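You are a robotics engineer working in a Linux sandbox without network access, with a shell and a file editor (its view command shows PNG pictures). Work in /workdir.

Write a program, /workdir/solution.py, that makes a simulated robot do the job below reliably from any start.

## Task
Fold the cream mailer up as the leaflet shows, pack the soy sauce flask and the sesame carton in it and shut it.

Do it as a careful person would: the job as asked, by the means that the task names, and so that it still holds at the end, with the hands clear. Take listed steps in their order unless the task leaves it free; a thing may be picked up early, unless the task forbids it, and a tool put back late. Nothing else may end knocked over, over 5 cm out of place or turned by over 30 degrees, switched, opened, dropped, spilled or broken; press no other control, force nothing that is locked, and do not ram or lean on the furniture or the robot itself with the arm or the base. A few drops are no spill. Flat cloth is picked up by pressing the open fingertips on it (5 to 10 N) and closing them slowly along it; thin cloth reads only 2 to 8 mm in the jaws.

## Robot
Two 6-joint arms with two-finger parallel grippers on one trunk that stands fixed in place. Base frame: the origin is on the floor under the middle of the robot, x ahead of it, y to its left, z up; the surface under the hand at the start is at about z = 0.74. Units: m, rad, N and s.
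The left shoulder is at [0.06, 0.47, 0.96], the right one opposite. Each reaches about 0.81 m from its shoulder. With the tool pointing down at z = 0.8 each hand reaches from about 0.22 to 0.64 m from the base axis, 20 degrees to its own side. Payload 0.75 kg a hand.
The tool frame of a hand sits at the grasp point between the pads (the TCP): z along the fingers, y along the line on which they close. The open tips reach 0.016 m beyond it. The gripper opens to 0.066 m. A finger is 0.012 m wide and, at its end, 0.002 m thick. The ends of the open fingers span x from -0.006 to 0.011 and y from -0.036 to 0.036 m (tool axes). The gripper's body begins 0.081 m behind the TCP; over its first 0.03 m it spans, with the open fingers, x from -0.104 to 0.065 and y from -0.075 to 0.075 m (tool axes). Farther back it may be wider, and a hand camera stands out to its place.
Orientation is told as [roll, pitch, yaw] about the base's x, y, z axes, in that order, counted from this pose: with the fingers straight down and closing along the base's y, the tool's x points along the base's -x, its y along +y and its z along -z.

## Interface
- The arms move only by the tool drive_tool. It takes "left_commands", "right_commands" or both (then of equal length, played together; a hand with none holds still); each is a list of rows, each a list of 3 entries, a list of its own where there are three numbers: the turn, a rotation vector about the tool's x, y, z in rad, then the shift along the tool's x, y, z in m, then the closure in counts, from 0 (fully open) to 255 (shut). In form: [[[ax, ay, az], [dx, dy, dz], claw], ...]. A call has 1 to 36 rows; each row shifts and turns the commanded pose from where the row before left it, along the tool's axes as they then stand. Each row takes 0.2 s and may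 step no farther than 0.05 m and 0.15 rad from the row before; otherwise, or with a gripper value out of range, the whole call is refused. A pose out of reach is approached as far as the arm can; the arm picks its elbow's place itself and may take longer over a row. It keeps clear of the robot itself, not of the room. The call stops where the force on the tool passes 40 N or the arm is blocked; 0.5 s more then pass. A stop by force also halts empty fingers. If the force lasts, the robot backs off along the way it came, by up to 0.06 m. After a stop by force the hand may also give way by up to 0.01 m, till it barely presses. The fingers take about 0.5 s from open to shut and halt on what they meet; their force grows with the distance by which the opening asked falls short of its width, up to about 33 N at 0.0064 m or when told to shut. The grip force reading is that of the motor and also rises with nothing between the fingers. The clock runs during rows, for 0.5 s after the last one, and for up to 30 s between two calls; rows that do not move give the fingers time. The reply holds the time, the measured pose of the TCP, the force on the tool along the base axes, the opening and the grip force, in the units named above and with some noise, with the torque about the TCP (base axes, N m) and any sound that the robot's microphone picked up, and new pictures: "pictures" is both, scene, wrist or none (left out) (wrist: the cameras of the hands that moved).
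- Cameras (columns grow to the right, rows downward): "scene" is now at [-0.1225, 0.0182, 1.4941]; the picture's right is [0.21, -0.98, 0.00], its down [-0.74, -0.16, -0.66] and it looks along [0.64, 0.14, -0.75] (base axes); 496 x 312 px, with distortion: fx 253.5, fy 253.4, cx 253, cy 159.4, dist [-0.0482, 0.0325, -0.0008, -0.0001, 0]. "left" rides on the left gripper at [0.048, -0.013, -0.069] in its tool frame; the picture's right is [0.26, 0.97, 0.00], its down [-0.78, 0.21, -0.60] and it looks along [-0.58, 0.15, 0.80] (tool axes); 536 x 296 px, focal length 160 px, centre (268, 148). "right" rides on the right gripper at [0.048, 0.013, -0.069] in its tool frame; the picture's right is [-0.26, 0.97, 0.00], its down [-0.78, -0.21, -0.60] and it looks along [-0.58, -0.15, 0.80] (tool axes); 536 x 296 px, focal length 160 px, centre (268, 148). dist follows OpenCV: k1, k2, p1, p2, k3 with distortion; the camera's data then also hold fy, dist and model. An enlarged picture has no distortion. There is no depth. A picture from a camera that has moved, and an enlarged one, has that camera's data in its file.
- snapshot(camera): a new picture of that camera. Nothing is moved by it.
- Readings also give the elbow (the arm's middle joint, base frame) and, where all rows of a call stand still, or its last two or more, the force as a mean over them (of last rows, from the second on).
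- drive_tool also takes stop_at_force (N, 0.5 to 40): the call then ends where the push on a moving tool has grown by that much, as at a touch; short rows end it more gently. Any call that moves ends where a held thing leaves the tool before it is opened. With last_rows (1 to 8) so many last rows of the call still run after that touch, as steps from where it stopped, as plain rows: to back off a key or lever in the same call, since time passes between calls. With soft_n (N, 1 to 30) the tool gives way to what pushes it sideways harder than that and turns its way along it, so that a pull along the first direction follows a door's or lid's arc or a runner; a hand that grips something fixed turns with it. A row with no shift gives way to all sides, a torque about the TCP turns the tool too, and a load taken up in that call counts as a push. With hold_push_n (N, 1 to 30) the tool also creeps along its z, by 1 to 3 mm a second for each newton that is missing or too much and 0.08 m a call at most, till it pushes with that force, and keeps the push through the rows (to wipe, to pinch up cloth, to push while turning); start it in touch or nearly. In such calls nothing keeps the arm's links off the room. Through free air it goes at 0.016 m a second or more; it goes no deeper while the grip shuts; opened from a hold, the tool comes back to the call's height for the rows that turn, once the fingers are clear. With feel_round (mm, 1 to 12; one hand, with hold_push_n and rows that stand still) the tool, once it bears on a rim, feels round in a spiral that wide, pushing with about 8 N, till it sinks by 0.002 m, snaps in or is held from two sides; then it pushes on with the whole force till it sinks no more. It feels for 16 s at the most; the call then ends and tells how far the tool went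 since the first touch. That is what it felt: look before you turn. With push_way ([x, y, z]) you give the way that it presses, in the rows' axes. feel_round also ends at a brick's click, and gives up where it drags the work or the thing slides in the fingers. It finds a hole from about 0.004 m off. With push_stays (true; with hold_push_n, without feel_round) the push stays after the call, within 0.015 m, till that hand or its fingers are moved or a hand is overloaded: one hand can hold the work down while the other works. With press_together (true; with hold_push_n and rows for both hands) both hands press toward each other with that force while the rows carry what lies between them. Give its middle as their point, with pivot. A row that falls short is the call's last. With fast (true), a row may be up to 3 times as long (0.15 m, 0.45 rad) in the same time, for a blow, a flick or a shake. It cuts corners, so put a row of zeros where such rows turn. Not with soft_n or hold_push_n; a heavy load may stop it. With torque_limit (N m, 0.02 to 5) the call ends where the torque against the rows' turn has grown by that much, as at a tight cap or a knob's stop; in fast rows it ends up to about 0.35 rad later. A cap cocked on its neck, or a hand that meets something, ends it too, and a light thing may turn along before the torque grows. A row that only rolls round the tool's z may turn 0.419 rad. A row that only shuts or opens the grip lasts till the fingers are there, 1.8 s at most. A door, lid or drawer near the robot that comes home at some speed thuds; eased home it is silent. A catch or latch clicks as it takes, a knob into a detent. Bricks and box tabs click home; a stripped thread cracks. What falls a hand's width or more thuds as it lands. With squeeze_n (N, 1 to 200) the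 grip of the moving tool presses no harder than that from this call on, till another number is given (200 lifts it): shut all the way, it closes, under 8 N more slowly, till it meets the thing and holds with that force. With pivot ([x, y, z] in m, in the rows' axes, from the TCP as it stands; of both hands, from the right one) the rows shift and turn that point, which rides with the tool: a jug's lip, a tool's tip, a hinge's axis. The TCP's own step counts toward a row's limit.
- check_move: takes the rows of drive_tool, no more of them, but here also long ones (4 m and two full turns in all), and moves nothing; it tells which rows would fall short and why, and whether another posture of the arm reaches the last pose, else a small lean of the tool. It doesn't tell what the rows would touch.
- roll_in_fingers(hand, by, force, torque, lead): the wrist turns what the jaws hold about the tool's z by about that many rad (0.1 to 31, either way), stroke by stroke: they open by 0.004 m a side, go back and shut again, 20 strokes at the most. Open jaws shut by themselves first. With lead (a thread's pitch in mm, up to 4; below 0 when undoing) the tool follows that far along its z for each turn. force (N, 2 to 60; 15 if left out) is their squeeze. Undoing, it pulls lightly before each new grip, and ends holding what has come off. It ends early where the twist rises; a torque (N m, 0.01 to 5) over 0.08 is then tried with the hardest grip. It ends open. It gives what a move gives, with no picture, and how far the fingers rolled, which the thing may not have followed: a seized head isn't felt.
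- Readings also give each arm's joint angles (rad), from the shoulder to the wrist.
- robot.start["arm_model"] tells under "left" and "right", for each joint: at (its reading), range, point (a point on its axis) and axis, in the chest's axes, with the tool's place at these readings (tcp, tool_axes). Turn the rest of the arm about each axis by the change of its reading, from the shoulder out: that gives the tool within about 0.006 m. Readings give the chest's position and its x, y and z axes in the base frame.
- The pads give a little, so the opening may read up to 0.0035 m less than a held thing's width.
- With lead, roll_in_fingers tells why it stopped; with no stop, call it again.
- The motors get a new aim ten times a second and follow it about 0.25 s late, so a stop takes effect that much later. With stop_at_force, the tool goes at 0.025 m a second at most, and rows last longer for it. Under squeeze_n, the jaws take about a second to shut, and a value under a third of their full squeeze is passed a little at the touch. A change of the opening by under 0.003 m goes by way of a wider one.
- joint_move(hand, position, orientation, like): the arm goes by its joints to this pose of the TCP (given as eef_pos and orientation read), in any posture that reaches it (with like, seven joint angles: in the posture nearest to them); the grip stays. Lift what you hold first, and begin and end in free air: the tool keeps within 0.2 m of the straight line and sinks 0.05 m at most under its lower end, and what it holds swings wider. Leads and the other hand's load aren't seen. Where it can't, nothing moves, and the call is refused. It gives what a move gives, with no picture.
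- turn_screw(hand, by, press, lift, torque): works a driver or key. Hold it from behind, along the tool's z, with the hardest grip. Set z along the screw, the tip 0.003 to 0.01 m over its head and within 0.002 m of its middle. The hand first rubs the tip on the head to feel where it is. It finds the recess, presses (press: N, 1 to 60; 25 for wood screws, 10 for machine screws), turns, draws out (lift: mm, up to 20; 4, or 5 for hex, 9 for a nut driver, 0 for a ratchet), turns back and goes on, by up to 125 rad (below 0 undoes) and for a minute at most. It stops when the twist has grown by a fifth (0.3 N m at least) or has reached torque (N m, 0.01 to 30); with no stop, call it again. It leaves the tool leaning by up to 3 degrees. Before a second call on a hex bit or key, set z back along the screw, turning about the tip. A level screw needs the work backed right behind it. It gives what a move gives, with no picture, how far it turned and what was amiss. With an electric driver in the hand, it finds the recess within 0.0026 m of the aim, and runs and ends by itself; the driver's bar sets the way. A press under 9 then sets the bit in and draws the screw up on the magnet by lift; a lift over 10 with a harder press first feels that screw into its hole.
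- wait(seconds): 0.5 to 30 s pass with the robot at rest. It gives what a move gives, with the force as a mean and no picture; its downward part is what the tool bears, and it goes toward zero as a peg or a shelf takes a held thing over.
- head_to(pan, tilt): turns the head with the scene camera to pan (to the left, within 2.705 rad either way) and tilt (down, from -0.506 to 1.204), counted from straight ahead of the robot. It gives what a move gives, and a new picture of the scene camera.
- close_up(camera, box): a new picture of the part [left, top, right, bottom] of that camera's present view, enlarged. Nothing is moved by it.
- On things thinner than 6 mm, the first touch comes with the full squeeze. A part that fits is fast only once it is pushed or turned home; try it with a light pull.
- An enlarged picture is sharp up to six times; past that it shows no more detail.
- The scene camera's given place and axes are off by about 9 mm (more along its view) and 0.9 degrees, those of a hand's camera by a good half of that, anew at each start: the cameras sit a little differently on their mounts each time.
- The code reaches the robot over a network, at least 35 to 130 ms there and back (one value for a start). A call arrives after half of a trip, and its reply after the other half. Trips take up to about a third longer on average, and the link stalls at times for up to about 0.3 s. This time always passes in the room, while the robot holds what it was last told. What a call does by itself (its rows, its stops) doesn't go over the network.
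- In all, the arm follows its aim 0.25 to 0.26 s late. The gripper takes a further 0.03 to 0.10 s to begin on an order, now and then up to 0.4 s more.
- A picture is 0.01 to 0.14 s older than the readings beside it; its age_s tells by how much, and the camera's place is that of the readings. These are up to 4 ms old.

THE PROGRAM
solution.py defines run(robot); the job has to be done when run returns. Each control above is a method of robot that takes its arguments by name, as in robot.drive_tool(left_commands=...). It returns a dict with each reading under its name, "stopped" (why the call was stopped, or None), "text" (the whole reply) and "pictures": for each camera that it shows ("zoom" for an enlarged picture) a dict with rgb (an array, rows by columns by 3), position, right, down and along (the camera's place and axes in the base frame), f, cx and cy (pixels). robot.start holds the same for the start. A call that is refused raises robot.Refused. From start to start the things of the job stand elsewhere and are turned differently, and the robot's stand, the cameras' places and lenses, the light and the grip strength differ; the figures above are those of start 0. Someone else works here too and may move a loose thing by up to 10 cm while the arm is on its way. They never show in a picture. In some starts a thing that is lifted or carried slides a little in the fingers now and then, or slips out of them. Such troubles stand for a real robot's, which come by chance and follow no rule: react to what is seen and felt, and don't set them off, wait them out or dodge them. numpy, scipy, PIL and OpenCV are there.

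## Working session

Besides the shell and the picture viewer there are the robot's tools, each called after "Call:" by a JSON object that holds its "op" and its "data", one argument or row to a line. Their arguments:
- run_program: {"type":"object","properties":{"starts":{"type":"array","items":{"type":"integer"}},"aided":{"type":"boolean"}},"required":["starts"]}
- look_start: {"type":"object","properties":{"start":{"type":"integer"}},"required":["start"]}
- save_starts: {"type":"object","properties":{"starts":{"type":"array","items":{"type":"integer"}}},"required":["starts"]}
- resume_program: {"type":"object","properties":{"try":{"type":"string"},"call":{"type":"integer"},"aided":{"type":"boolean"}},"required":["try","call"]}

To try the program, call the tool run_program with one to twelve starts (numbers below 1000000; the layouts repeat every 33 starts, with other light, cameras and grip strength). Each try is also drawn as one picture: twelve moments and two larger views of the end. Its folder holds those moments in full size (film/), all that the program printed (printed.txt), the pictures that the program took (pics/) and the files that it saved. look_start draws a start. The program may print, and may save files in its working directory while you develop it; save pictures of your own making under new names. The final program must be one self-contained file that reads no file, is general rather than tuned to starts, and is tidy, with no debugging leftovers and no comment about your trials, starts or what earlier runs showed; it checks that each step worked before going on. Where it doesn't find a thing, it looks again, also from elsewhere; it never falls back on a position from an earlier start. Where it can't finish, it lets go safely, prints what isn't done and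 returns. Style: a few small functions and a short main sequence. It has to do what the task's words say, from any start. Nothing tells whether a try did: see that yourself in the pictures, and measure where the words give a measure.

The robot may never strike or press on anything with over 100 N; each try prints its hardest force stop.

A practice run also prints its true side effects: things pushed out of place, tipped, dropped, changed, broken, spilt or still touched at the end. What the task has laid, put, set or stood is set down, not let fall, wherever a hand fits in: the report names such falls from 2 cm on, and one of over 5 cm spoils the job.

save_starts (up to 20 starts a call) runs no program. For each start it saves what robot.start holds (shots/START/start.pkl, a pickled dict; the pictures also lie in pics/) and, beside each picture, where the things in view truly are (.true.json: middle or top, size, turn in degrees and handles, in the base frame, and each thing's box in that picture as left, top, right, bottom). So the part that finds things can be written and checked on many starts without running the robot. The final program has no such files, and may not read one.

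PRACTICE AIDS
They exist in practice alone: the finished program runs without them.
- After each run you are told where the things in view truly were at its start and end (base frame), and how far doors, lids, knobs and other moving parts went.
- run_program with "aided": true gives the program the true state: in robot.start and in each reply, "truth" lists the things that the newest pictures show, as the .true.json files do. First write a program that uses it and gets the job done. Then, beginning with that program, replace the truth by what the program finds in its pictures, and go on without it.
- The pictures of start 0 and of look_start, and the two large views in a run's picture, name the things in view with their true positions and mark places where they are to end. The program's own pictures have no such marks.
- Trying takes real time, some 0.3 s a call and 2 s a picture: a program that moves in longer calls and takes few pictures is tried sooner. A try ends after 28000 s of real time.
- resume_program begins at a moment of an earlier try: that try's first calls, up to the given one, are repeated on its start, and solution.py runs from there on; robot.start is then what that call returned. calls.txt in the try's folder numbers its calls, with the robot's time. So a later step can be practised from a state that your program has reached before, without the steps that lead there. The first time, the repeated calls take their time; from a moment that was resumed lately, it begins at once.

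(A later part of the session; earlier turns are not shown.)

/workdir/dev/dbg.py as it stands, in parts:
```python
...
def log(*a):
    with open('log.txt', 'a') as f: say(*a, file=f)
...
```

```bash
    if fold > 45:
        tilt, opening = min(np.arctan2(b[2] - a[2], s * (a[1] - b[1])), tilt), min(np.linalg.norm(b - a), OPEN)
    return at(M @ frame(rx(-s * tilt), b) @ tool((0, s * opening / 2, 0), lean(SLANT, 0), -AHEAD), opening)


def wall_grip(M, side, opening, height, tilt=0):
    """The jaws astride a side wall, with the outer fingertip on it at this height."""
    s = SIDES[side]
    hand = tool((0, -s * opening / 2, 0), lean(SLANT, 0), -AHEAD)
    return at(M @ frame(rx(-s * np.radians(tilt)), (-0.016, s * 0.1, height)) @ hand, opening)


def get_under(rig, arm, M, outer):
    under, out = roll_grip(M, arm.name, outer, 0.3 * outer)[0], arm.side * M[:3, 1]
    rig.move({arm: [at(shifted(under, 0.065 * out + 0.07 * UP), SHUT), shifted(under, 0.065 * out), under]})


def roll(rig, box, arm, M):
    """Stand the outer wall up, roll the inner wall over the ears, and work it down till both tabs have clicked."""
    def astride(*grip):
        return wall_grip(M, side, *grip)

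    side, clicks = arm.name, rig.clicks
    rig.move({arm: [roll_grip(M, side, *angles) for angles in [(45, 14), (55, 18), (66, 22), (78, 27), (88, 35)] +
                    [(91, fold) for fold in (50, 62, 74, 86, 95)] + [(89, fold) for fold in range(105, 146, 10)]]})
    rig.move({arm: [astride(*grip) for grip in ((0.042, 0.036, 8), (0.04, 0.02), (0.03, 0.02), (0.03, 0.02), (0.023, 0.021),
                                                (0.019, 0.023), (0.016, 0.026), (0.0125, 0.028))]})
    for opening in (0.009, 0.008, 0.009, 0.007, 0.009, 0.006):
        rig.move({arm: [at(opening=opening), at(), at()]})
        if arm.width > 0.0115:
            rig.move({arm: [astride(opening, 0.036), at()]})
        rig.move({arm: [astride(opening, 0.022), astride(opening, 0.016), at(press=7), at(press=13), at()]})
        rig.move({arm: [at(opening=0.0125, press=0), at()]})
        if rig.clicks >= clicks + 2:
            return box.expect({side + ' outer': 90, side + ' top': 83, side + ' inner': 97, side + ' back ear': 90,
                               side + ' front ear': 90, 'front': 85, 'back': 85.5}, M, lock=True)
        rig.move({arm: [astride(0.0125, 0.03)]})
    box.expect({side + ' outer': 55, side + ' top': 45, side + ' inner': 55})
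    raise Failed(f'the {side} tabs did not click home')


def roll_left_side(rig, box):
    L, R = rig.arms
    box.look('left outer')
    hold_panel(rig, box)
    nudge_front(rig, box)
    get_under(rig, L, box.pose, 30)
    roll(rig, box, L, box.pose)
    rig.move({L: withdraw(L, 0.03)[:3]})
    leave_panel(rig)


def take_wall(rig, box):
    """The left hand grips the finished left wall. Returns its pose on the mailer."""
    arm = rig.left
    grip = wall_grip(box.pose, 'left', 0.0125, 0.026)[0]
    rig.move({arm: [at(backed(grip, 0.075), 0.034), grip, at(opening=0.0125), *PINCH]})
    require(0.006 < arm.width < 0.013, 'the left wall is not in the jaws')
    arm.aim = arm.pose
    return np.linalg.inv(box.look(held=True)) @ arm.aim


def fold_right_ears(rig, box, hold, goal):
    """Lift the mailer to where the right hand reaches its ears, fold them, and set it down with its side panel on that hand."""
    def borne():
        require(L.width > 0.006, 'the mailer slipped')
        return L.pose @ np.linalg.inv(hold)

    L, R = rig.arms
    L.rest = goal @ hold
    rig.move({L: [shifted(box.pose, LIFT * UP) @ hold, shifted(goal, LIFT * UP) @ hold]})
    for end in ENDS:
        if box[f'right {end} ear'] < 78:
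            fold_ear(rig, R, borne(), end, 85)
            box.expect(pose=borne())
            check_ear(box, 'right', end, held=True)
    get_under(rig, R, borne(), -5)
    steps = [(t, shifted(goal, (1 - t) * LIFT * UP)) for t in np.linspace(1 / 6, 1, 6)]
    rig.move({L: [T @ hold for _, T in steps] + [at(press=10)], R: [roll_grip(T, 'right', 42 * t, 13 * t) for t, T in steps]})
    L.rest = None
    box.expect(pose=levelled(borne()))


def roll_right_side(rig, box, goal):
    L, R = rig.arms
    box.expect(pose=levelled(box.pose))
    box.look('right outer')
    hold = take_wall(rig, box)
    if box['right outer'] < 35:
        fold_right_ears(rig, box, hold, goal)
    else:
        rig.move({L: [at(press=10)]})
        get_under(rig, R, box.pose, 30)
    roll(rig, box, R, box.pose)
    rig.move({arm: withdraw(arm, 0.03) for arm in rig.arms})
    box.expect({'lid': 0})
    box.look()
E
cat > pack.py <<'E'

# ---------------------------------------------------------------- packing

ITEM_GRIP = tool((0.004, 0, 0.008), lean(27, 0), UP)


def seat(level):
    """Where an item is let go: along the box, this high over the table."""
    return frame(ry(np.radians(-6)) @ rz(np.pi / 2), (0.003, 0, level))


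def choose_grip(arm, pose):
    """The grip from either end of an item; the hand leans sideways as far as it must to reach."""
    grips = [(abs(tilt), pose @ frame(rz(end)) @ ITEM_GRIP @ frame(rx(np.radians(tilt))))
             for end in (0, np.pi) for tilt in range(-16, 17, 4)]
    return max(grips, key=lambda g: min(arm.ease(g[1]), arm.ease(shifted(g[1], 0.09 * UP)), 0.25) - 0.008 * g[0] + 0.01 * arm.ease(g[1]))[1]


def holds_item(arm):
    return 0.044 < arm.width < 0.057


def pick(rig, item):
    arm = rig.right
    park(rig, arm)
    pose = item.find(rig)
    grip = choose_grip(arm, pose)
    rig.jump(arm, shifted(grip, (0.12 if arm.ease(shifted(grip, 0.12 * UP)) > 0.03 else 0.09) * UP))
    rig.move({arm: [at(shifted(grip, 0.04 * UP), OPEN)]})
    score, seen = item.match(rig.hand_view(arm), pose, 0.018, 0.2)
    require(score > 0.22 and gap(seen, pose)[0] < 0.009, f'the {item.name} is not where it was')
    rig.move({arm: [shifted(grip, 0.015 * UP), grip]})
    rig.move({arm: PINCH})
    require(holds_item(arm), f'the {item.name} is not in the jaws')
    arm.rest = grip
    rig.move({arm: [shifted(grip, 0.02 * UP), shifted(grip, 0.09 * UP)]})


def put(rig, item, M, level):
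    arm, T = rig.right, M @ seat(level) @ ITEM_GRIP
    over = shifted(T, M[:3, :3] @ (-0.018, 0, 0.095 - level))
    way = [shifted(over, -0.15 * M[:3, 1]), over, shifted(T, (0.055 - level) * UP - 0.003 * M[:3, 0])]
    rig.move({arm: way[:2]})
    require(holds_item(arm), f'the {item.name} slipped')
    arm.rest = None
    rig.move({arm: [way[2], T]})
    rig.move({arm: [at(opening=min(arm.width + 0.011, OPEN)), at(), at()]})
    rig.move({arm: way[::-1]})


def packed(box, item, level):
    """Whether the item is seen in the box, lying at this level."""
    M = box.look()
    camera = box.rig.zoom(apply(M, [(0, -0.11, 0), (0, 0.11, 0.066)]))
    return max(item.match(camera, M @ frame(rz(end), (0, 0, level)), 0.03, 0.45)[0] for end in (-np.pi / 2, np.pi / 2)) > 0.36


def pack(rig, box, item, level, drop):
    """Lay the item in the box at this level; it is let go a little higher."""
    if not packed(box, item, level):
        pick(rig, item)
        put(rig, item, box.look(), level + drop)
        require(packed(box, item, level), f'the {item.name} is not in the mailer')


# ---------------------------------------------------------------- shutting

WALL = 88
BOX_PIN = tool((-0.033, -0.092, 0.071), lean(62, 90), UP)


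def wing_grip(M, side, angle, out=0.0, up=0.0):
    """The hand at a lid wing that is folded by this angle: one finger on the wing, the other behind the lid."""
    s = SIDES[side]
    panels = folded({'back': WALL, side + ' wing': angle})
    front = apply(panels[side + ' wing'], (0.194, s * 0.128, -np.interp(angle, (40, 100), (0.003, 0))))
    back = apply(panels['lid'], (0.194, 0, -np.interp(angle, (0, 60, 110, 150), (0, 0.012, 0.008, 0))))
    opening = max(back[0] - front[0], SHUT)
    return at(M @ tool(front + (opening / 2, s * out, up), lean(68, -s * 90), UP), opening)


def fold_wing(rig, box, arm):
    """Fold a wing flat against the lid and keep both in the jaws."""
    M, side = box.pose, arm.name
    rig.move({arm: [wing_grip(M, side, -35, 0.07, 0.03), wing_grip(M, side, -35), wing_grip(M, side, -10)]})
    rig.insist(arm, [wing_grip(M, side, angle) for angle in range(15, 151, 15)])
    arm.bias = 0.0
    rig.move({arm: [at(), wing_grip(M, side, 165), wing_grip(M, side, 175), *PINCH]})
    box.expect({side + ' wing': 172})
    require(0.0045 < arm.width < 0.012, f'the {side} wing is not folded')


def flap_grip(flap):
    return folded({'back': WALL, 'flap': flap})['flap'] @ tool((0.273, 0.06, CARD / 2), -LEFT, AHEAD)


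def crease_flap(rig, box):
    arm, M, start = rig.left, box.pose, box['flap'] * (box['flap'] > 10)
    grip = M @ flap_grip(start)
    rig.move({arm: [at(backed(grip, 0.1), OPEN), backed(grip, 0.045), grip, *PINCH]})
    require(arm.width > PINCHED, 'the flap is not in the jaws')
    rig.move({arm: [M @ flap_grip(angle) for angle in range(10, 131, 15) if angle > start]})
    rig.move({arm: [M @ flap_grip(angle) for angle in (110, 90, 70)] + [at(opening=0.035), at(), backed(M @ flap_grip(70), 0.1)]})
    box.expect({'flap': 63})
    box.look('flap', held=True)
    require(box['flap'] > 50, 'the flap is not folded')


def fold_wings_and_flap(rig, box):
    """One hand holds the lid while the other folds."""
    L, R = rig.arms
    take_lid(rig, L, box.look('left wing', 'right wing', 'flap'), WALL)
    rig.move({L: [at(press=10), at(press=20)]})
    box.look(held=True)
    fold_wing(rig, box, R)
    rig.move({L: leave_lid(L), R: [at(press=10), at(press=20)]})
    box.look(held=True)
    if box['flap'] < 50:
        crease_flap(rig, box)
    fold_wing(rig, box, L)
    rig.move({arm: [at(press=0)] + [wing_grip(box.pose, arm.name, angle) for angle in (160, 140, 120, 100, 80)] +
              [wing_grip(box.pose, arm.name, 80, 0.08, 0.02)] for arm in rig.arms})
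    box.expect({'left wing': 100, 'right wing': 104})
    box.look('left wing', 'right wing')
    require(min(box['left wing'], box['right wing']) > 80, 'a wing stands out')


def tuck_grip(M, lid, flap, tilt=None):
    """The left hand astride the lid's front crease: one finger on the flap, the other on the lid.

    With a tilt given, the jaws are open and only the finger on the lid is placed."""
    panels = folded({'back': np.interp(lid, (0, 15), (85, 91)), 'lid': lid, 'flap': flap})
    front, back = apply(panels['flap'], (0.2756, 0, 0)), apply(panels['lid'], (0.2076, 0, 0))
    span = back - front
    opening = OPEN if tilt is not None else min(np.linalg.norm(span), OPEN)
    tilt = np.arctan2(span[2], span[0]) if tilt is None else np.radians(tilt)
    hand = tool((-opening / 2, 0, 0), lean(np.interp(np.degrees(tilt), (-45, 0), (46, 5)), -90), LEFT)
    return at(M @ frame(ry(-tilt), back) @ hand, opening)


def shut_lid(rig, box):
    """The right hand pins the box by a wall; the left one brings the lid down, squeezes the flap in behind the front wall, and presses."""
    L, R = rig.arms
    M = box.look('lid')
    rig.touch(R, M @ BOX_PIN, [at(M @ shifted(BOX_PIN, (0, -0.04, 0.04)), 0.03)])
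    rig.move({R: [at(press=10), at(press=20)]})
    M = box.look()
    start = tuck_grip(M, -4, 45)[0]
    behind = shifted(backed(start, 0.04), 0.01 * UP)
    rig.move({L: [at(shifted(behind, 0.15 * M[:3, 1] + 0.03 * UP), OPEN), behind, start]})
    rig.move({L: [tuck_grip(M, lid, 50) for lid in (4, 12, 20)]})
    rig.insist(L, [tuck_grip(M, *angles) for angles in ((28, 52), (35, 56), (39, 70), (42, 85), (45, 98), (48, 108), (51, 112),
                                                        (56, 112), (60, 112), (64, 111), (68, 108))])
    L.bias = 0.0
    rig.move({L: [tuck_grip(M, 70, 98), tuck_grip(M, 71, 0, 18)]})
    rig.move({L: [tuck_grip(M, 76, 0, 10)], R: [at(press=0), shifted(R.aim, -0.05 * M[:3, 1] + 0.03 * UP)]})
    rig.move({L: [tuck_grip(M, lid, 90, tilt) for lid, tilt in ((82, 3), (88, -3), (92, -5))] + [at(press=5)]})
    box.expect({'back': 90.5, 'lid': 91, 'flap': 88})
    rig.wait(8)
    rig.move({L: [at(shifted(L.aim, 0.03 * UP), press=0), shifted(L.aim, 0.12 * UP)]})
    for arm in rig.arms:
        park(rig, arm)
    box.look('lid')
    require(box['lid'] > 85, 'the lid is not shut')
E
cat > plan.py <<'E'

# ---------------------------------------------------------------- where to work

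class Room:
    """What bounds the free part of the table: its near edge, where the blank ends, and the board with the goods."""

    def __init__(self, blank, board):
        self.edge = apply(blank, [(*p, 0) for p in PANELS['front'][3]])[:, 0].min()
        self.board = np.array([(*point, TABLE) for point, _ in around(board, 0.01)])

    def clearance(self, M, near, right):
        """The room, in m, around the mailer while it reaches that far to the front and to the right."""
        x, y, _ = apply(np.linalg.inv(M), self.board).T
        return min(np.maximum(np.abs(x) - 0.062, -right - y).min(), apply(M, (-near, 0, 0))[0] - self.edge + 0.01)


def least_ease(needs, M):
    return min(arm.ease(M @ T) for arm, T in needs)


def choose_place(wish, needs, clearance):
    """The mailer's pose nearest the wish at which the arms reach all the needed poses with ease, and which is clear."""
    def cost(x):
        M = planar(*x)
        return np.linalg.norm((x - wish) * (1, 1, 0.15)) + 4 * max(0.2 - least_ease(needs, M), 0) ** 2 + 150 * max(0.02 - clearance(M), 0) ** 2

    best = np.array(wish)
    for step in (0.03, 0.015, 0.008, 0.004):
        best = min((best + step * np.multiply(d, (1, 1, 5)) for d in itertools.product((0, -1, 1), repeat=3)), key=cost)
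    return planar(*best)


def swing_needs(arm, end, walls):
    return [(arm, ear_grip(end, wall)) for wall in walls]


def take_needs(arm, end):
    return [(arm, shifted(ear_grip(end, 0), (0, 0.045, z))) for z in (0, 0.05)] + swing_needs(arm, end, (0, 30, 60))


def side_needs(arm, height):
    ears = [shifted(ear_push(arm.name, end, 80, angle), height * UP) for end in ENDS for angle in (-28, 70, 155)]
    rolls = [roll_grip(np.eye(4), arm.name, *angles)[0] for angles in ((34, 14), (91, 50), (89, 145))]
    return [(arm, T) for T in ears + rolls + [wall_grip(np.eye(4), arm.name, 0.04, 0.02)[0]]]


def plan_places(rig, box):
    """Where the mailer is to be for raising the front wall, for the left side, and for all the rest."""
    L, R, here = *rig.arms, np.eye(4)
    room = rig.room = Room(box.pose, find_board(rig))
    front = swing_needs(L, 'back', (90, 165)) + take_needs(L, 'front') + [(L, straddle(-0.09, EAR_TIP, 0.05, tilt)) for tilt in (0, 54)]
    left = (swing_needs(L, 'front', (90, 165)) + side_needs(L, 0) + [(L, panel_grip(outer, 0, 20)) for outer in (10, 90)] +
            [(R, lid_grip('right', wall, -12)) for wall in (76, 104)] + [(R, PANEL_HOLD)])
    rest = (side_needs(R, LIFT) + [(R, shifted(seat(z) @ ITEM_GRIP, -0.018 * AHEAD)) for z in (0.014, 0.1)] + [(R, BOX_PIN)] +
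            [(arm, wing_grip(here, arm.name, angle)[0]) for arm in rig.arms for angle in (-35, 175)] +
            [(L, flap_grip(angle)) for angle in (0, 130)] + [(L, tuck_grip(here, *angles)[0]) for angles in ((-4, 45), (51, 112), (92, 90, -5))])
    return (choose_place((0.43, 0.18, -0.26), front, lambda M: room.clearance(M, 0.125, 0.24)),
            choose_place((0.39, 0.18, -0.21), left, lambda M: room.clearance(M, 0.07, 0.24)),
            choose_place((0.355, 0.115, 0.23), rest, lambda M: room.clearance(M, 0.06, 0.11)))
E
cat > main.py <<'E'

# ---------------------------------------------------------------- the job

def attempt(rig, box, step, *details, tries=3):
    """Do a step. Where it fails, let go and begin it again from a fresh look."""
    for remaining in reversed(range(tries)):
        try:
            return step(rig, box, *details)
        except (Failed, rig.robot.Refused) as trouble:
            print(f'{step.__name__}: {trouble}')
            let_go(rig)
            if not remaining:
                raise


def run(robot):
    rig = Rig(robot)
    to_do = ['folding the mailer', 'packing the flask', 'packing the carton', 'shutting the mailer']
    try:
        for arm in rig.arms:
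            park(rig, arm)
        box = Mailer(rig, find_blank(rig))
        for arm in rig.arms:
            attempt(rig, box, calibrate, arm)
        first, second, last = attempt(rig, box, plan_places)
        attempt(rig, box, raise_wall, 'back', first)
        attempt(rig, box, raise_wall, 'front', second)
        attempt(rig, box, fold_left_ears)
        attempt(rig, box, raise_left_side)
        attempt(rig, box, roll_left_side)
        attempt(rig, box, roll_right_side, last)
        to_do.pop(0)
        attempt(rig, box, pack, FLASK, CARD, 0.011, tries=5)
        to_do.pop(0)
        attempt(rig, box, pack, CARTON, CARD + FLASK.height, 0.007, tries=5)
        to_do.pop(0)
        attempt(rig, box, fold_wings_and_flap)
        attempt(rig, box, shut_lid)
    except (Failed, robot.Refused) as trouble:
        print(f'Not done: {", ".join(to_do)} ({trouble}).')
E
python3 - <<'E'
s=open('model.py').read()
s=s.replace("CARD = 0.003\n","CARD, EAR_ROOT, EAR_TIP = 0.003, 0.095, 0.1494\n")
open('model.py','w').write(s)
s=open('arm.py').read()
s=s.replace('''    return pose, opening, press

''','''    return pose, opening, press


PINCH, PINCHED = [at(opening=SHUT), at(), at()], 0.0012

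''',1)
open('arm.py','w').write(s)
E
cat > dbg.py <<'E'


import pickle, sys, time, traceback
np.set_printoptions(precision=4, suppress=True, linewidth=200)
LOG, DATA, G = [], [], {}
say = print
SHOW = {'take_ear', 'roll', 'put', 'shut_lid', 'raise_left_side', 'take_wall', 'fold_right_ears', 'fold_wing'}
def log(*a):
    with open('log.txt', 'a') as f: say(*a, file=f)
def print(*a):
    log('##', *a); say(len(LOG), *[str(x)[:110] for x in a])
def short(n):
    return ''.join(w[0] for w in n.split()) if ' ' in n else n[:2] if n in ('lid', 'flap') else n[0]
def panel_name(n):
    return n[13:].replace('wall top', 'top').replace(' wall', '').replace('lid wing', 'wing').replace('tuck flap', 'flap')
PIV = {'cream mailer': (0, 0), 'cream mailer front wall': (-0.059, 0), 'cream mailer back wall': (0.059, 0), 'cream mailer left outer wall': (0, 0.0982), 'cream mailer right outer wall': (0, -0.0982)}
def true_pose(truth):
    th = {t['name']: t for t in truth}
    if 'cream mailer' not in th: return None
    a = np.array([PIV[n] for n in PIV if n in th]); b = np.array([th[n].get('pivot', th[n]['centre'])[:2] for n in PIV if n in th])
    a0, b0 = a - a.mean(0), b - b.mean(0)
    h = np.arctan2((a0[:, 0] * b0[:, 1] - a0[:, 1] * b0[:, 0]).sum(), (a0 * b0).sum())
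    if len(a) < 3: h = np.radians(th['cream mailer']['yaw'] + 90)
    return planar(*(b.mean(0) - rz(h)[:2, :2] @ a.mean(0)), h)
def where(depth=2):
    f = sys._getframe(depth)
    while f.f_code.co_name in ('touch', 'insist', 'try_move', '<listcomp>', '<genexpr>', 'check_ear'): f = f.f_back
    return f.f_code.co_name, f.f_lineno
def keep(label, cam, more='', **k):
    rig, box = G['rig'], G.get('box'); truth = G.get('truth') or []; s = ''
    if box:
        T = true_pose(truth); inv = np.linalg.inv(box.pose)
        if T is not None:
            if 'W' not in G: G['W'] = box.pose @ np.linalg.inv(T)
            d = inv @ G['W'] @ T
            s = ' d=%.0f,%.0f,%.1f t%.0f' % (*d[:2, 3] * 1000, np.degrees(heading_of(d)), next(t['tilt'] for t in truth if t['name'] == 'cream mailer'))
        old = G.setdefault('now', {})
        for t in truth:
            if 'now' in t and abs(t['now'] - old.get(t['name'], 0)) > 3.5: s += ' %s=%.0f' % (short(panel_name(t['name'])), t['now']); old[t['name']] = t['now']
        s += ' | ' + ' '.join('%s%d,%d,%d w%.1f' % (a.name[0].upper(), *(1000 * (inv @ a.pose)[:3, 3]).round(), 1000 * a.width) for a in rig.arms if np.abs((inv @ a.pose)[1, 3]) < 0.26)
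    log(len(LOG), label, '%.0fs' % G.get('t', 0), s, more, G.pop('heard', ''))
    LOG.append(dict(label=label, cam=dict(cam.__dict__), M=box and box.pose, angles=box and dict(box.angles), truth=truth, W=G.get('W'), hands=[(a.pose, a.width, a.side) for a in rig.arms], **k))
class Spy:
    def __init__(self, robot): self.robot, self.start, self.Refused = robot, robot.start, robot.Refused
    def __getattr__(self, name):
        def call(**k):
            r = getattr(self.robot, name)(**k)
            if r.get('pictures'): G['truth'] = r.get('truth')
            G['t'] = r.get('t', G.get('t', 0))
            if r.get('stopped'): log('  STOP', re.sub(r'stopped in |hand|stops so far.*', '', r['stopped'])[:70])
            G['heard'] = G.get('heard', '') + ' '.join(re.findall('heard:.*', r['text']))
            return r
        return call
def wrap(cls, name):
    def deco(f):
        old = getattr(cls, name); setattr(cls, name, lambda self, *a, **k: f(old, self, *a, **k))
    return deco
@wrap(Rig, '__init__')
def _(old, self, robot): old(self, Spy(robot)); G.clear(); G['rig'] = self
@wrap(Mailer, '__init__')
def _(old, self, *a): old(self, *a); G['box'] = self
@wrap(Mailer, 'locate')
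def _(old, self, cam, *a):
    r = old(self, cam, *a); G['cam'], G['share'] = cam, r[2]
    if r[2] < 0.55 or a[0] > 0.1: keep('relocate', cam, 'fit %.2f' % r[2], found=r)
    return r
@wrap(Mailer, 'look')
def _(old, self, *a, **k):
    r = old(self, *a, **k)
    true = {panel_name(t['name']): t['now'] for t in G.get('truth') or [] if 'now' in t}
    keep('LOOK %s:%d' % where(3), G['cam'], 'fit %.2f ' % G['share'] + ' '.join('%s?%.0f' % (short(n), v) for n, v in self.angles.items() if n in a or abs(true.get(n, v) - v) > 4)); return r
@wrap(Item, 'match')
def _(old, self, cam, *a):
    score, T = r = old(self, cam, *a); t = next((t for t in G.get('truth') or [] if t['name'] == self.name), None); s = ''
    if t:
        d = np.linalg.inv(G['W'] @ frame(rz(np.radians(t['yaw'] + 90)), t['centre'])) @ T
        s = 'err %.0f,%.0f,%.0f z%.3f t%.0f' % (*1000 * d[:2, 3], np.degrees(heading_of(d)), t['foot_top_z'][0], t['tilt'])
    keep('%s %s' % (self.name[-6:], where(3)[0]), cam, '%.2f %s' % (score, s), item=T); return r
@wrap(Rig, 'move')
def _(old, self, *a, **k):
    name, line = where(3)
    try: old(self, *a, **k)
    except Failed:
        keep('FAILED %s:%d' % (name, line), G['box'].picture(0)); raise
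    if name in SHOW and sys._getframe(2).f_code.co_name not in ('insist', 'touch'): keep('%s:%d' % (name, line), G['box'].picture(0))
@wrap(Rig, 'note')
def _(old, self, reply):
    old(self, reply)
    for a in self.arms: DATA.append((a.name, a.command.copy(), a.q.copy(), np.array(reply[a.name + '_ft_force']), reply[a.name + '_torque'], a.press, a.lead.copy()))
    return reply
_choose = choose_place
def choose_place(wish, needs, clearance):
    M = _choose(wish, needs, clearance)
    log('  place', M[:2, 3].round(3), np.degrees(heading_of(M)).round(), 'ease %.2f clear %.3f' % (least_ease(needs, M), clearance(M))); return M
_let_go = let_go
def let_go(rig):
    if 'box' in G: keep('before let_go', G['box'].picture(0))
    _let_go(rig)
_run = run
def run(robot):
    try: _run(robot)
    except Exception as e:
        log(traceback.format_exc()); say('CRASH', repr(e)[:100], [f.name for f in traceback.extract_tb(e.__traceback__)][2:])
    pickle.dump(LOG, open('log.pkl', 'wb')); pickle.dump(DATA, open('data.pkl', 'wb'))
E
cat > ../build.sh <<'E'
#!/bin/bash
# ./build.sh [dbg.py]
cd /workdir/dev; cat head.py model.py vision.py track.py goods.py arm.py calib.py fold.py pack.py plan.py main.py "$@" > ../solution.py
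E
cat > dry.py <<'E'
"offline dry run of solution.py (built WITHOUT dbg) on seen layouts: kinematics only.  python3 dev/dry.py [-v] layouts..."
import sys,pickle,json,glob,itertools
import numpy as np
exec(open('/workdir/solution.py').read())
args=sys.argv[1:]; V=bool(args and args[0]=='-v' and args.pop(0))
LAY=pickle.load(open('/workdir/dev/layouts.pkl','rb'))
def tag():
    f=sys._getframe(2)
    while f.f_code.co_name in('move','touch','insist','<listcomp>','play'): f=f.f_back
    return f.f_code.co_name
_t=Arm.target
def target(self,T,o,p):
    last=self.posture(self.aim); r=_t(self,T,o,p); q=self.posture(T)
    if np.abs(q-last).max()>0.45: print('!! fast joint',tag(),self.name,np.degrees(q).round())
    TRACE.append((self.name,T,o,q,tag())); return r
Arm.target=target
def play(self,rows,**kw):
    self.clicks+=2; n=max(len(r) for r in rows.values()); CLOCK[0]+=0.2*n+0.6*np.ceil(n/36)
    for a in rows:
        for t in rows[a]:
            r=a.row(*t)
            if np.linalg.norm(r[0])>0.15 or np.linalg.norm(r[1])>0.05: print('!! long row',tag(),a.name,np.linalg.norm(r[0]),np.linalg.norm(r[1]))
        a.q=a.posture(a.aim); a.width=a.opening or (0.05 if tag() in('pick','put') else 0.008)
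    if V: print('  %.0fs'%CLOCK[0],tag(),*[np.degrees(a.q).round().astype(int) for a in self.arms])
Rig.play=play
def jump(self,arm,T):
    arm.q=arm.posture(T); arm.command=arm.q; arm.aim=T; CLOCK[0]+=2.5
Rig.jump=jump
Rig.wait=lambda self,s: CLOCK.__setitem__(0,CLOCK[0]+s)
Rig.hand_view=lambda self,a: None
class Fake:
    class Refused(Exception): pass
Mailer.look=lambda self,*a,**k: self.pose
def calibrate(*a): pass
def find_blank(rig):
    m=l['cream mailer']; return planar(*m['centre'][:2],np.radians(m['yaw']+90))
def find_board(rig):
    f,c=l['soy sauce flask'],l['sesame carton']
    return apply(planar(*(np.add(f['centre'],c['centre'])/2)[:2],np.radians(f['yaw']-3)),[(*p,0) for p in rectangle(-.085,-.085,.085,.085)])[:,:2]
def true_item(n): return frame(rz(np.radians(l[n]['yaw']+90)),(*l[n]['centre'][:2],0.748))
Item.find=lambda self,rig: true_item(self.name)
Item.match=lambda self,cam,pose,*a: (1,pose)
flip=itertools.cycle((False,True))
def packed(*a): return next(flip)
_choose = choose_place
def choose_place(wish, needs, clearance):
    M = _choose(wish, needs, clearance)
    print('  %d,%d,%d e%.2f c%d' % (*1000*M[:2, 3], np.degrees(heading_of(M)), least_ease(needs, M), 1000*clearance(M)),end=''); return M
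_cg=choose_grip
def choose_grip(arm,pose):
    g=_cg(arm,pose); print('  grip tilt %.0f e%.2f'%(np.degrees(np.arcsin(g[2,1])),arm.ease(shifted(g,0.09*UP))),end=''); return g
corners=np.array(list(itertools.product((-0.028,0.028),(-0.075,0.075),(-0.097,-0.125)))+list(itertools.product((-0.104,),(-0.024,0.024),(-0.1,-0.15)))+list(itertools.product((0.065,),(-0.03,0.03),(-0.083,-0.115)))+list(itertools.product((-0.035,0.035),(-0.035,0.035),(-0.24,))))
for n in (map(int,args) if args else LAY):
    l=LAY[n]; TRACE=[]; CLOCK=[0.0]
    r=Fake(); r.start=pickle.load(open(f'/workdir/shots/{n}/start.pkl','rb'))
    print('==',n,end='')
    run(r); print('  time %.0f'%CLOCK[0])
    seen=set()
    for nm,T,o,q,tg in TRACE:
        P=apply(T,corners)
        if P[:,2].min()<TABLE+0.004 and (tg,nm,'t') not in seen: seen.add((tg,nm,'t')); print('!! table',tg,nm,round(P[:,2].min()-TABLE,3))
        if ((P[:,0]<0.19)&(P[:,2]<0.845)).any() and (tg,nm,'p') not in seen: seen.add((tg,nm,'p')); print('!! platform',tg,nm)
        for it,size in ((FLASK.name,(.119,.05)),(CARTON.name,(.085,.052))):
            d=apply(np.linalg.inv(true_item(it)),np.r_[P,T[None,:3,3]])
            if nm=='right' and tg not in('pick','put') and ((np.abs(d[:,:2])<np.array(size)/2+0.02).all(1)&(d[:,2]<0.035)).any() and (tg,it) not in seen: seen.add((tg,it)); print('!! near',it,tg)
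E
cd ..; ./build.sh; export OMP_NUM_THREADS=1; (python3 dev/dry.py 0 1 2 3 4 5 6 7 8 9 > /tmp/o1 2>&1 &  python3 dev/dry.py 10 11 12 13 14 15 16 17 18 19 > /tmp/o2 2>&1; wait); cat /tmp/o1 /tmp/o2 | cut -c1-250 | head -70
```

```text
== 0  430,180,-14 e0.34 c26  390,180,-12 e0.20 c23  355,115,13 e0.19 c80  grip tilt 0 e0.55  grip tilt 0 e0.64  time 383
!! near soy sauce flask shut_lid
== 1  430,180,-14 e0.34 c84  390,180,-12 e0.20 c96  355,115,13 e0.19 c71  grip tilt 0 e0.66  grip tilt 0 e0.67  time 388
== 2  430,180,-14 e0.34 c69  390,180,-12 e0.20 c70  355,115,13 e0.19 c89  grip tilt 0 e0.63  grip tilt 0 e0.54  time 385
== 3  430,180,-14 e0.34 c157  390,180,-12 e0.20 c153  355,115,13 e0.19 c146  grip tilt 0 e0.76  grip tilt 0 e0.75  time 386
== 4  430,180,-14 e0.34 c55  390,180,-12 e0.20 c62  355,115,13 e0.19 c81  grip tilt 0 e0.64  grip tilt 0 e0.77  time 384
== 5  415,191,-26 e0.22 c16  375,199,-16 e0.20 c14  355,115,13 e0.19 c40  grip tilt 0 e0.48  grip tilt 0 e0.71  time 395
!! near soy sauce flask shut_lid
!! near sesame carton shut_lid
== 6  430,180,-14 e0.34 c24  390,184,-13 e0.20 c17  355,115,13 e0.19 c50  grip tilt 0 e0.75  grip tilt 0 e0.82  time 390
!! near soy sauce flask roll
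!! near soy sauce flask shut_lid
== 7  430,180,-14 e0.34 c129  390,180,-12 e0.20 c122  355,115,13 e0.19 c133  305,211,-9 e0.18 c43  grip tilt 0 e0.87  grip tilt 0 e0.85  time 402
== 8  430,180,-14 e0.34 c121  390,180,-12 e0.20 c133  355,115,13 e0.19 c108  grip tilt 0 e0.73  grip tilt 0 e0.55  time 390
== 9  444,180,-16 e0.28 c18  390,180,-12 e0.20 c14  381,100,12 e0.18 c15  grip tilt 11 e0.36  grip tilt 0 e0.56  time 385
== 10  430,180,-14 e0.34 c43  390,180,-12 e0.20 c49  355,115,13 e0.19 c78  grip tilt 0 e0.70  grip tilt 0 e0.76  time 388
== 11  430,180,-14 e0.34 c113  390,180,-12 e0.20 c108  355,115,13 e0.19 c112  grip tilt 0 e0.80  grip tilt 0 e0.74  time 385
== 12  430,180,-14 e0.34 c105  390,180,-12 e0.20 c103  355,115,13 e0.19 c155  grip tilt 0 e0.73  grip tilt 0 e0.82  time 387
== 13  430,180,-14 e0.34 c78  390,180,-12 e0.20 c74  355,115,13 e0.19 c113  308,240,-8 e0.18 c26  grip tilt 0 e0.66  grip tilt 0 e0.53  time 397
== 14  430,180,-14 e0.34 c115  390,180,-12 e0.20 c106  355,115,13 e0.19 c158  grip tilt 0 e0.73  grip tilt 0 e0.56  time 391
== 15  430,180,-14 e0.34 c101  390,180,-12 e0.20 c95  355,115,13 e0.19 c142  grip tilt 0 e0.60  grip tilt 0 e0.65  time 390
!! platform raise_wall left
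== 16  430,180,-14 e0.34 c104  390,180,-12 e0.20 c98  355,115,13 e0.19 c97  grip tilt 0 e0.63  grip tilt 0 e0.75  time 390
== 17  430,180,-14 e0.34 c113  390,180,-12 e0.20 c125  355,115,13 e0.19 c100  grip tilt 0 e0.82  grip tilt 0 e0.75  time 385
== 18  462,237,-17 e0.21 c13  332,237,-16 e0.09 c2  331,134,8 e0.17 c13  324,271,-4 e0.18 c18!! fast joint roll right [61. 38. 93. 32. 16. 28.]
  grip tilt 0 e0.51  grip tilt -7 e0.45  time 393
!! platform hold_panel right
!! platform leave_panel right
!! near sesame carton shut_lid
== 19  430,180,-14 e0.34 c42  390,180,-12 e0.20 c36  355,115,13 e0.19 c112  grip tilt 0 e0.60  grip tilt 0 e0.57  time 387
!! near sesame carton shut_lid
```

```bash
cd /workdir; ./build.sh dbg.py
cat > p.sh <<'E'
#!/bin/bash
r=${1:-$(ls -td runs/* | head -1)}
cut -c1-${W:-200} $r/log.txt | sed -E -e 's/  +/ /g' -e 's/\[ /[/g' -e 's/heard: //' | sed -n "${2:-1},${3:-\$}p"
E
```

```text
(no output)
```

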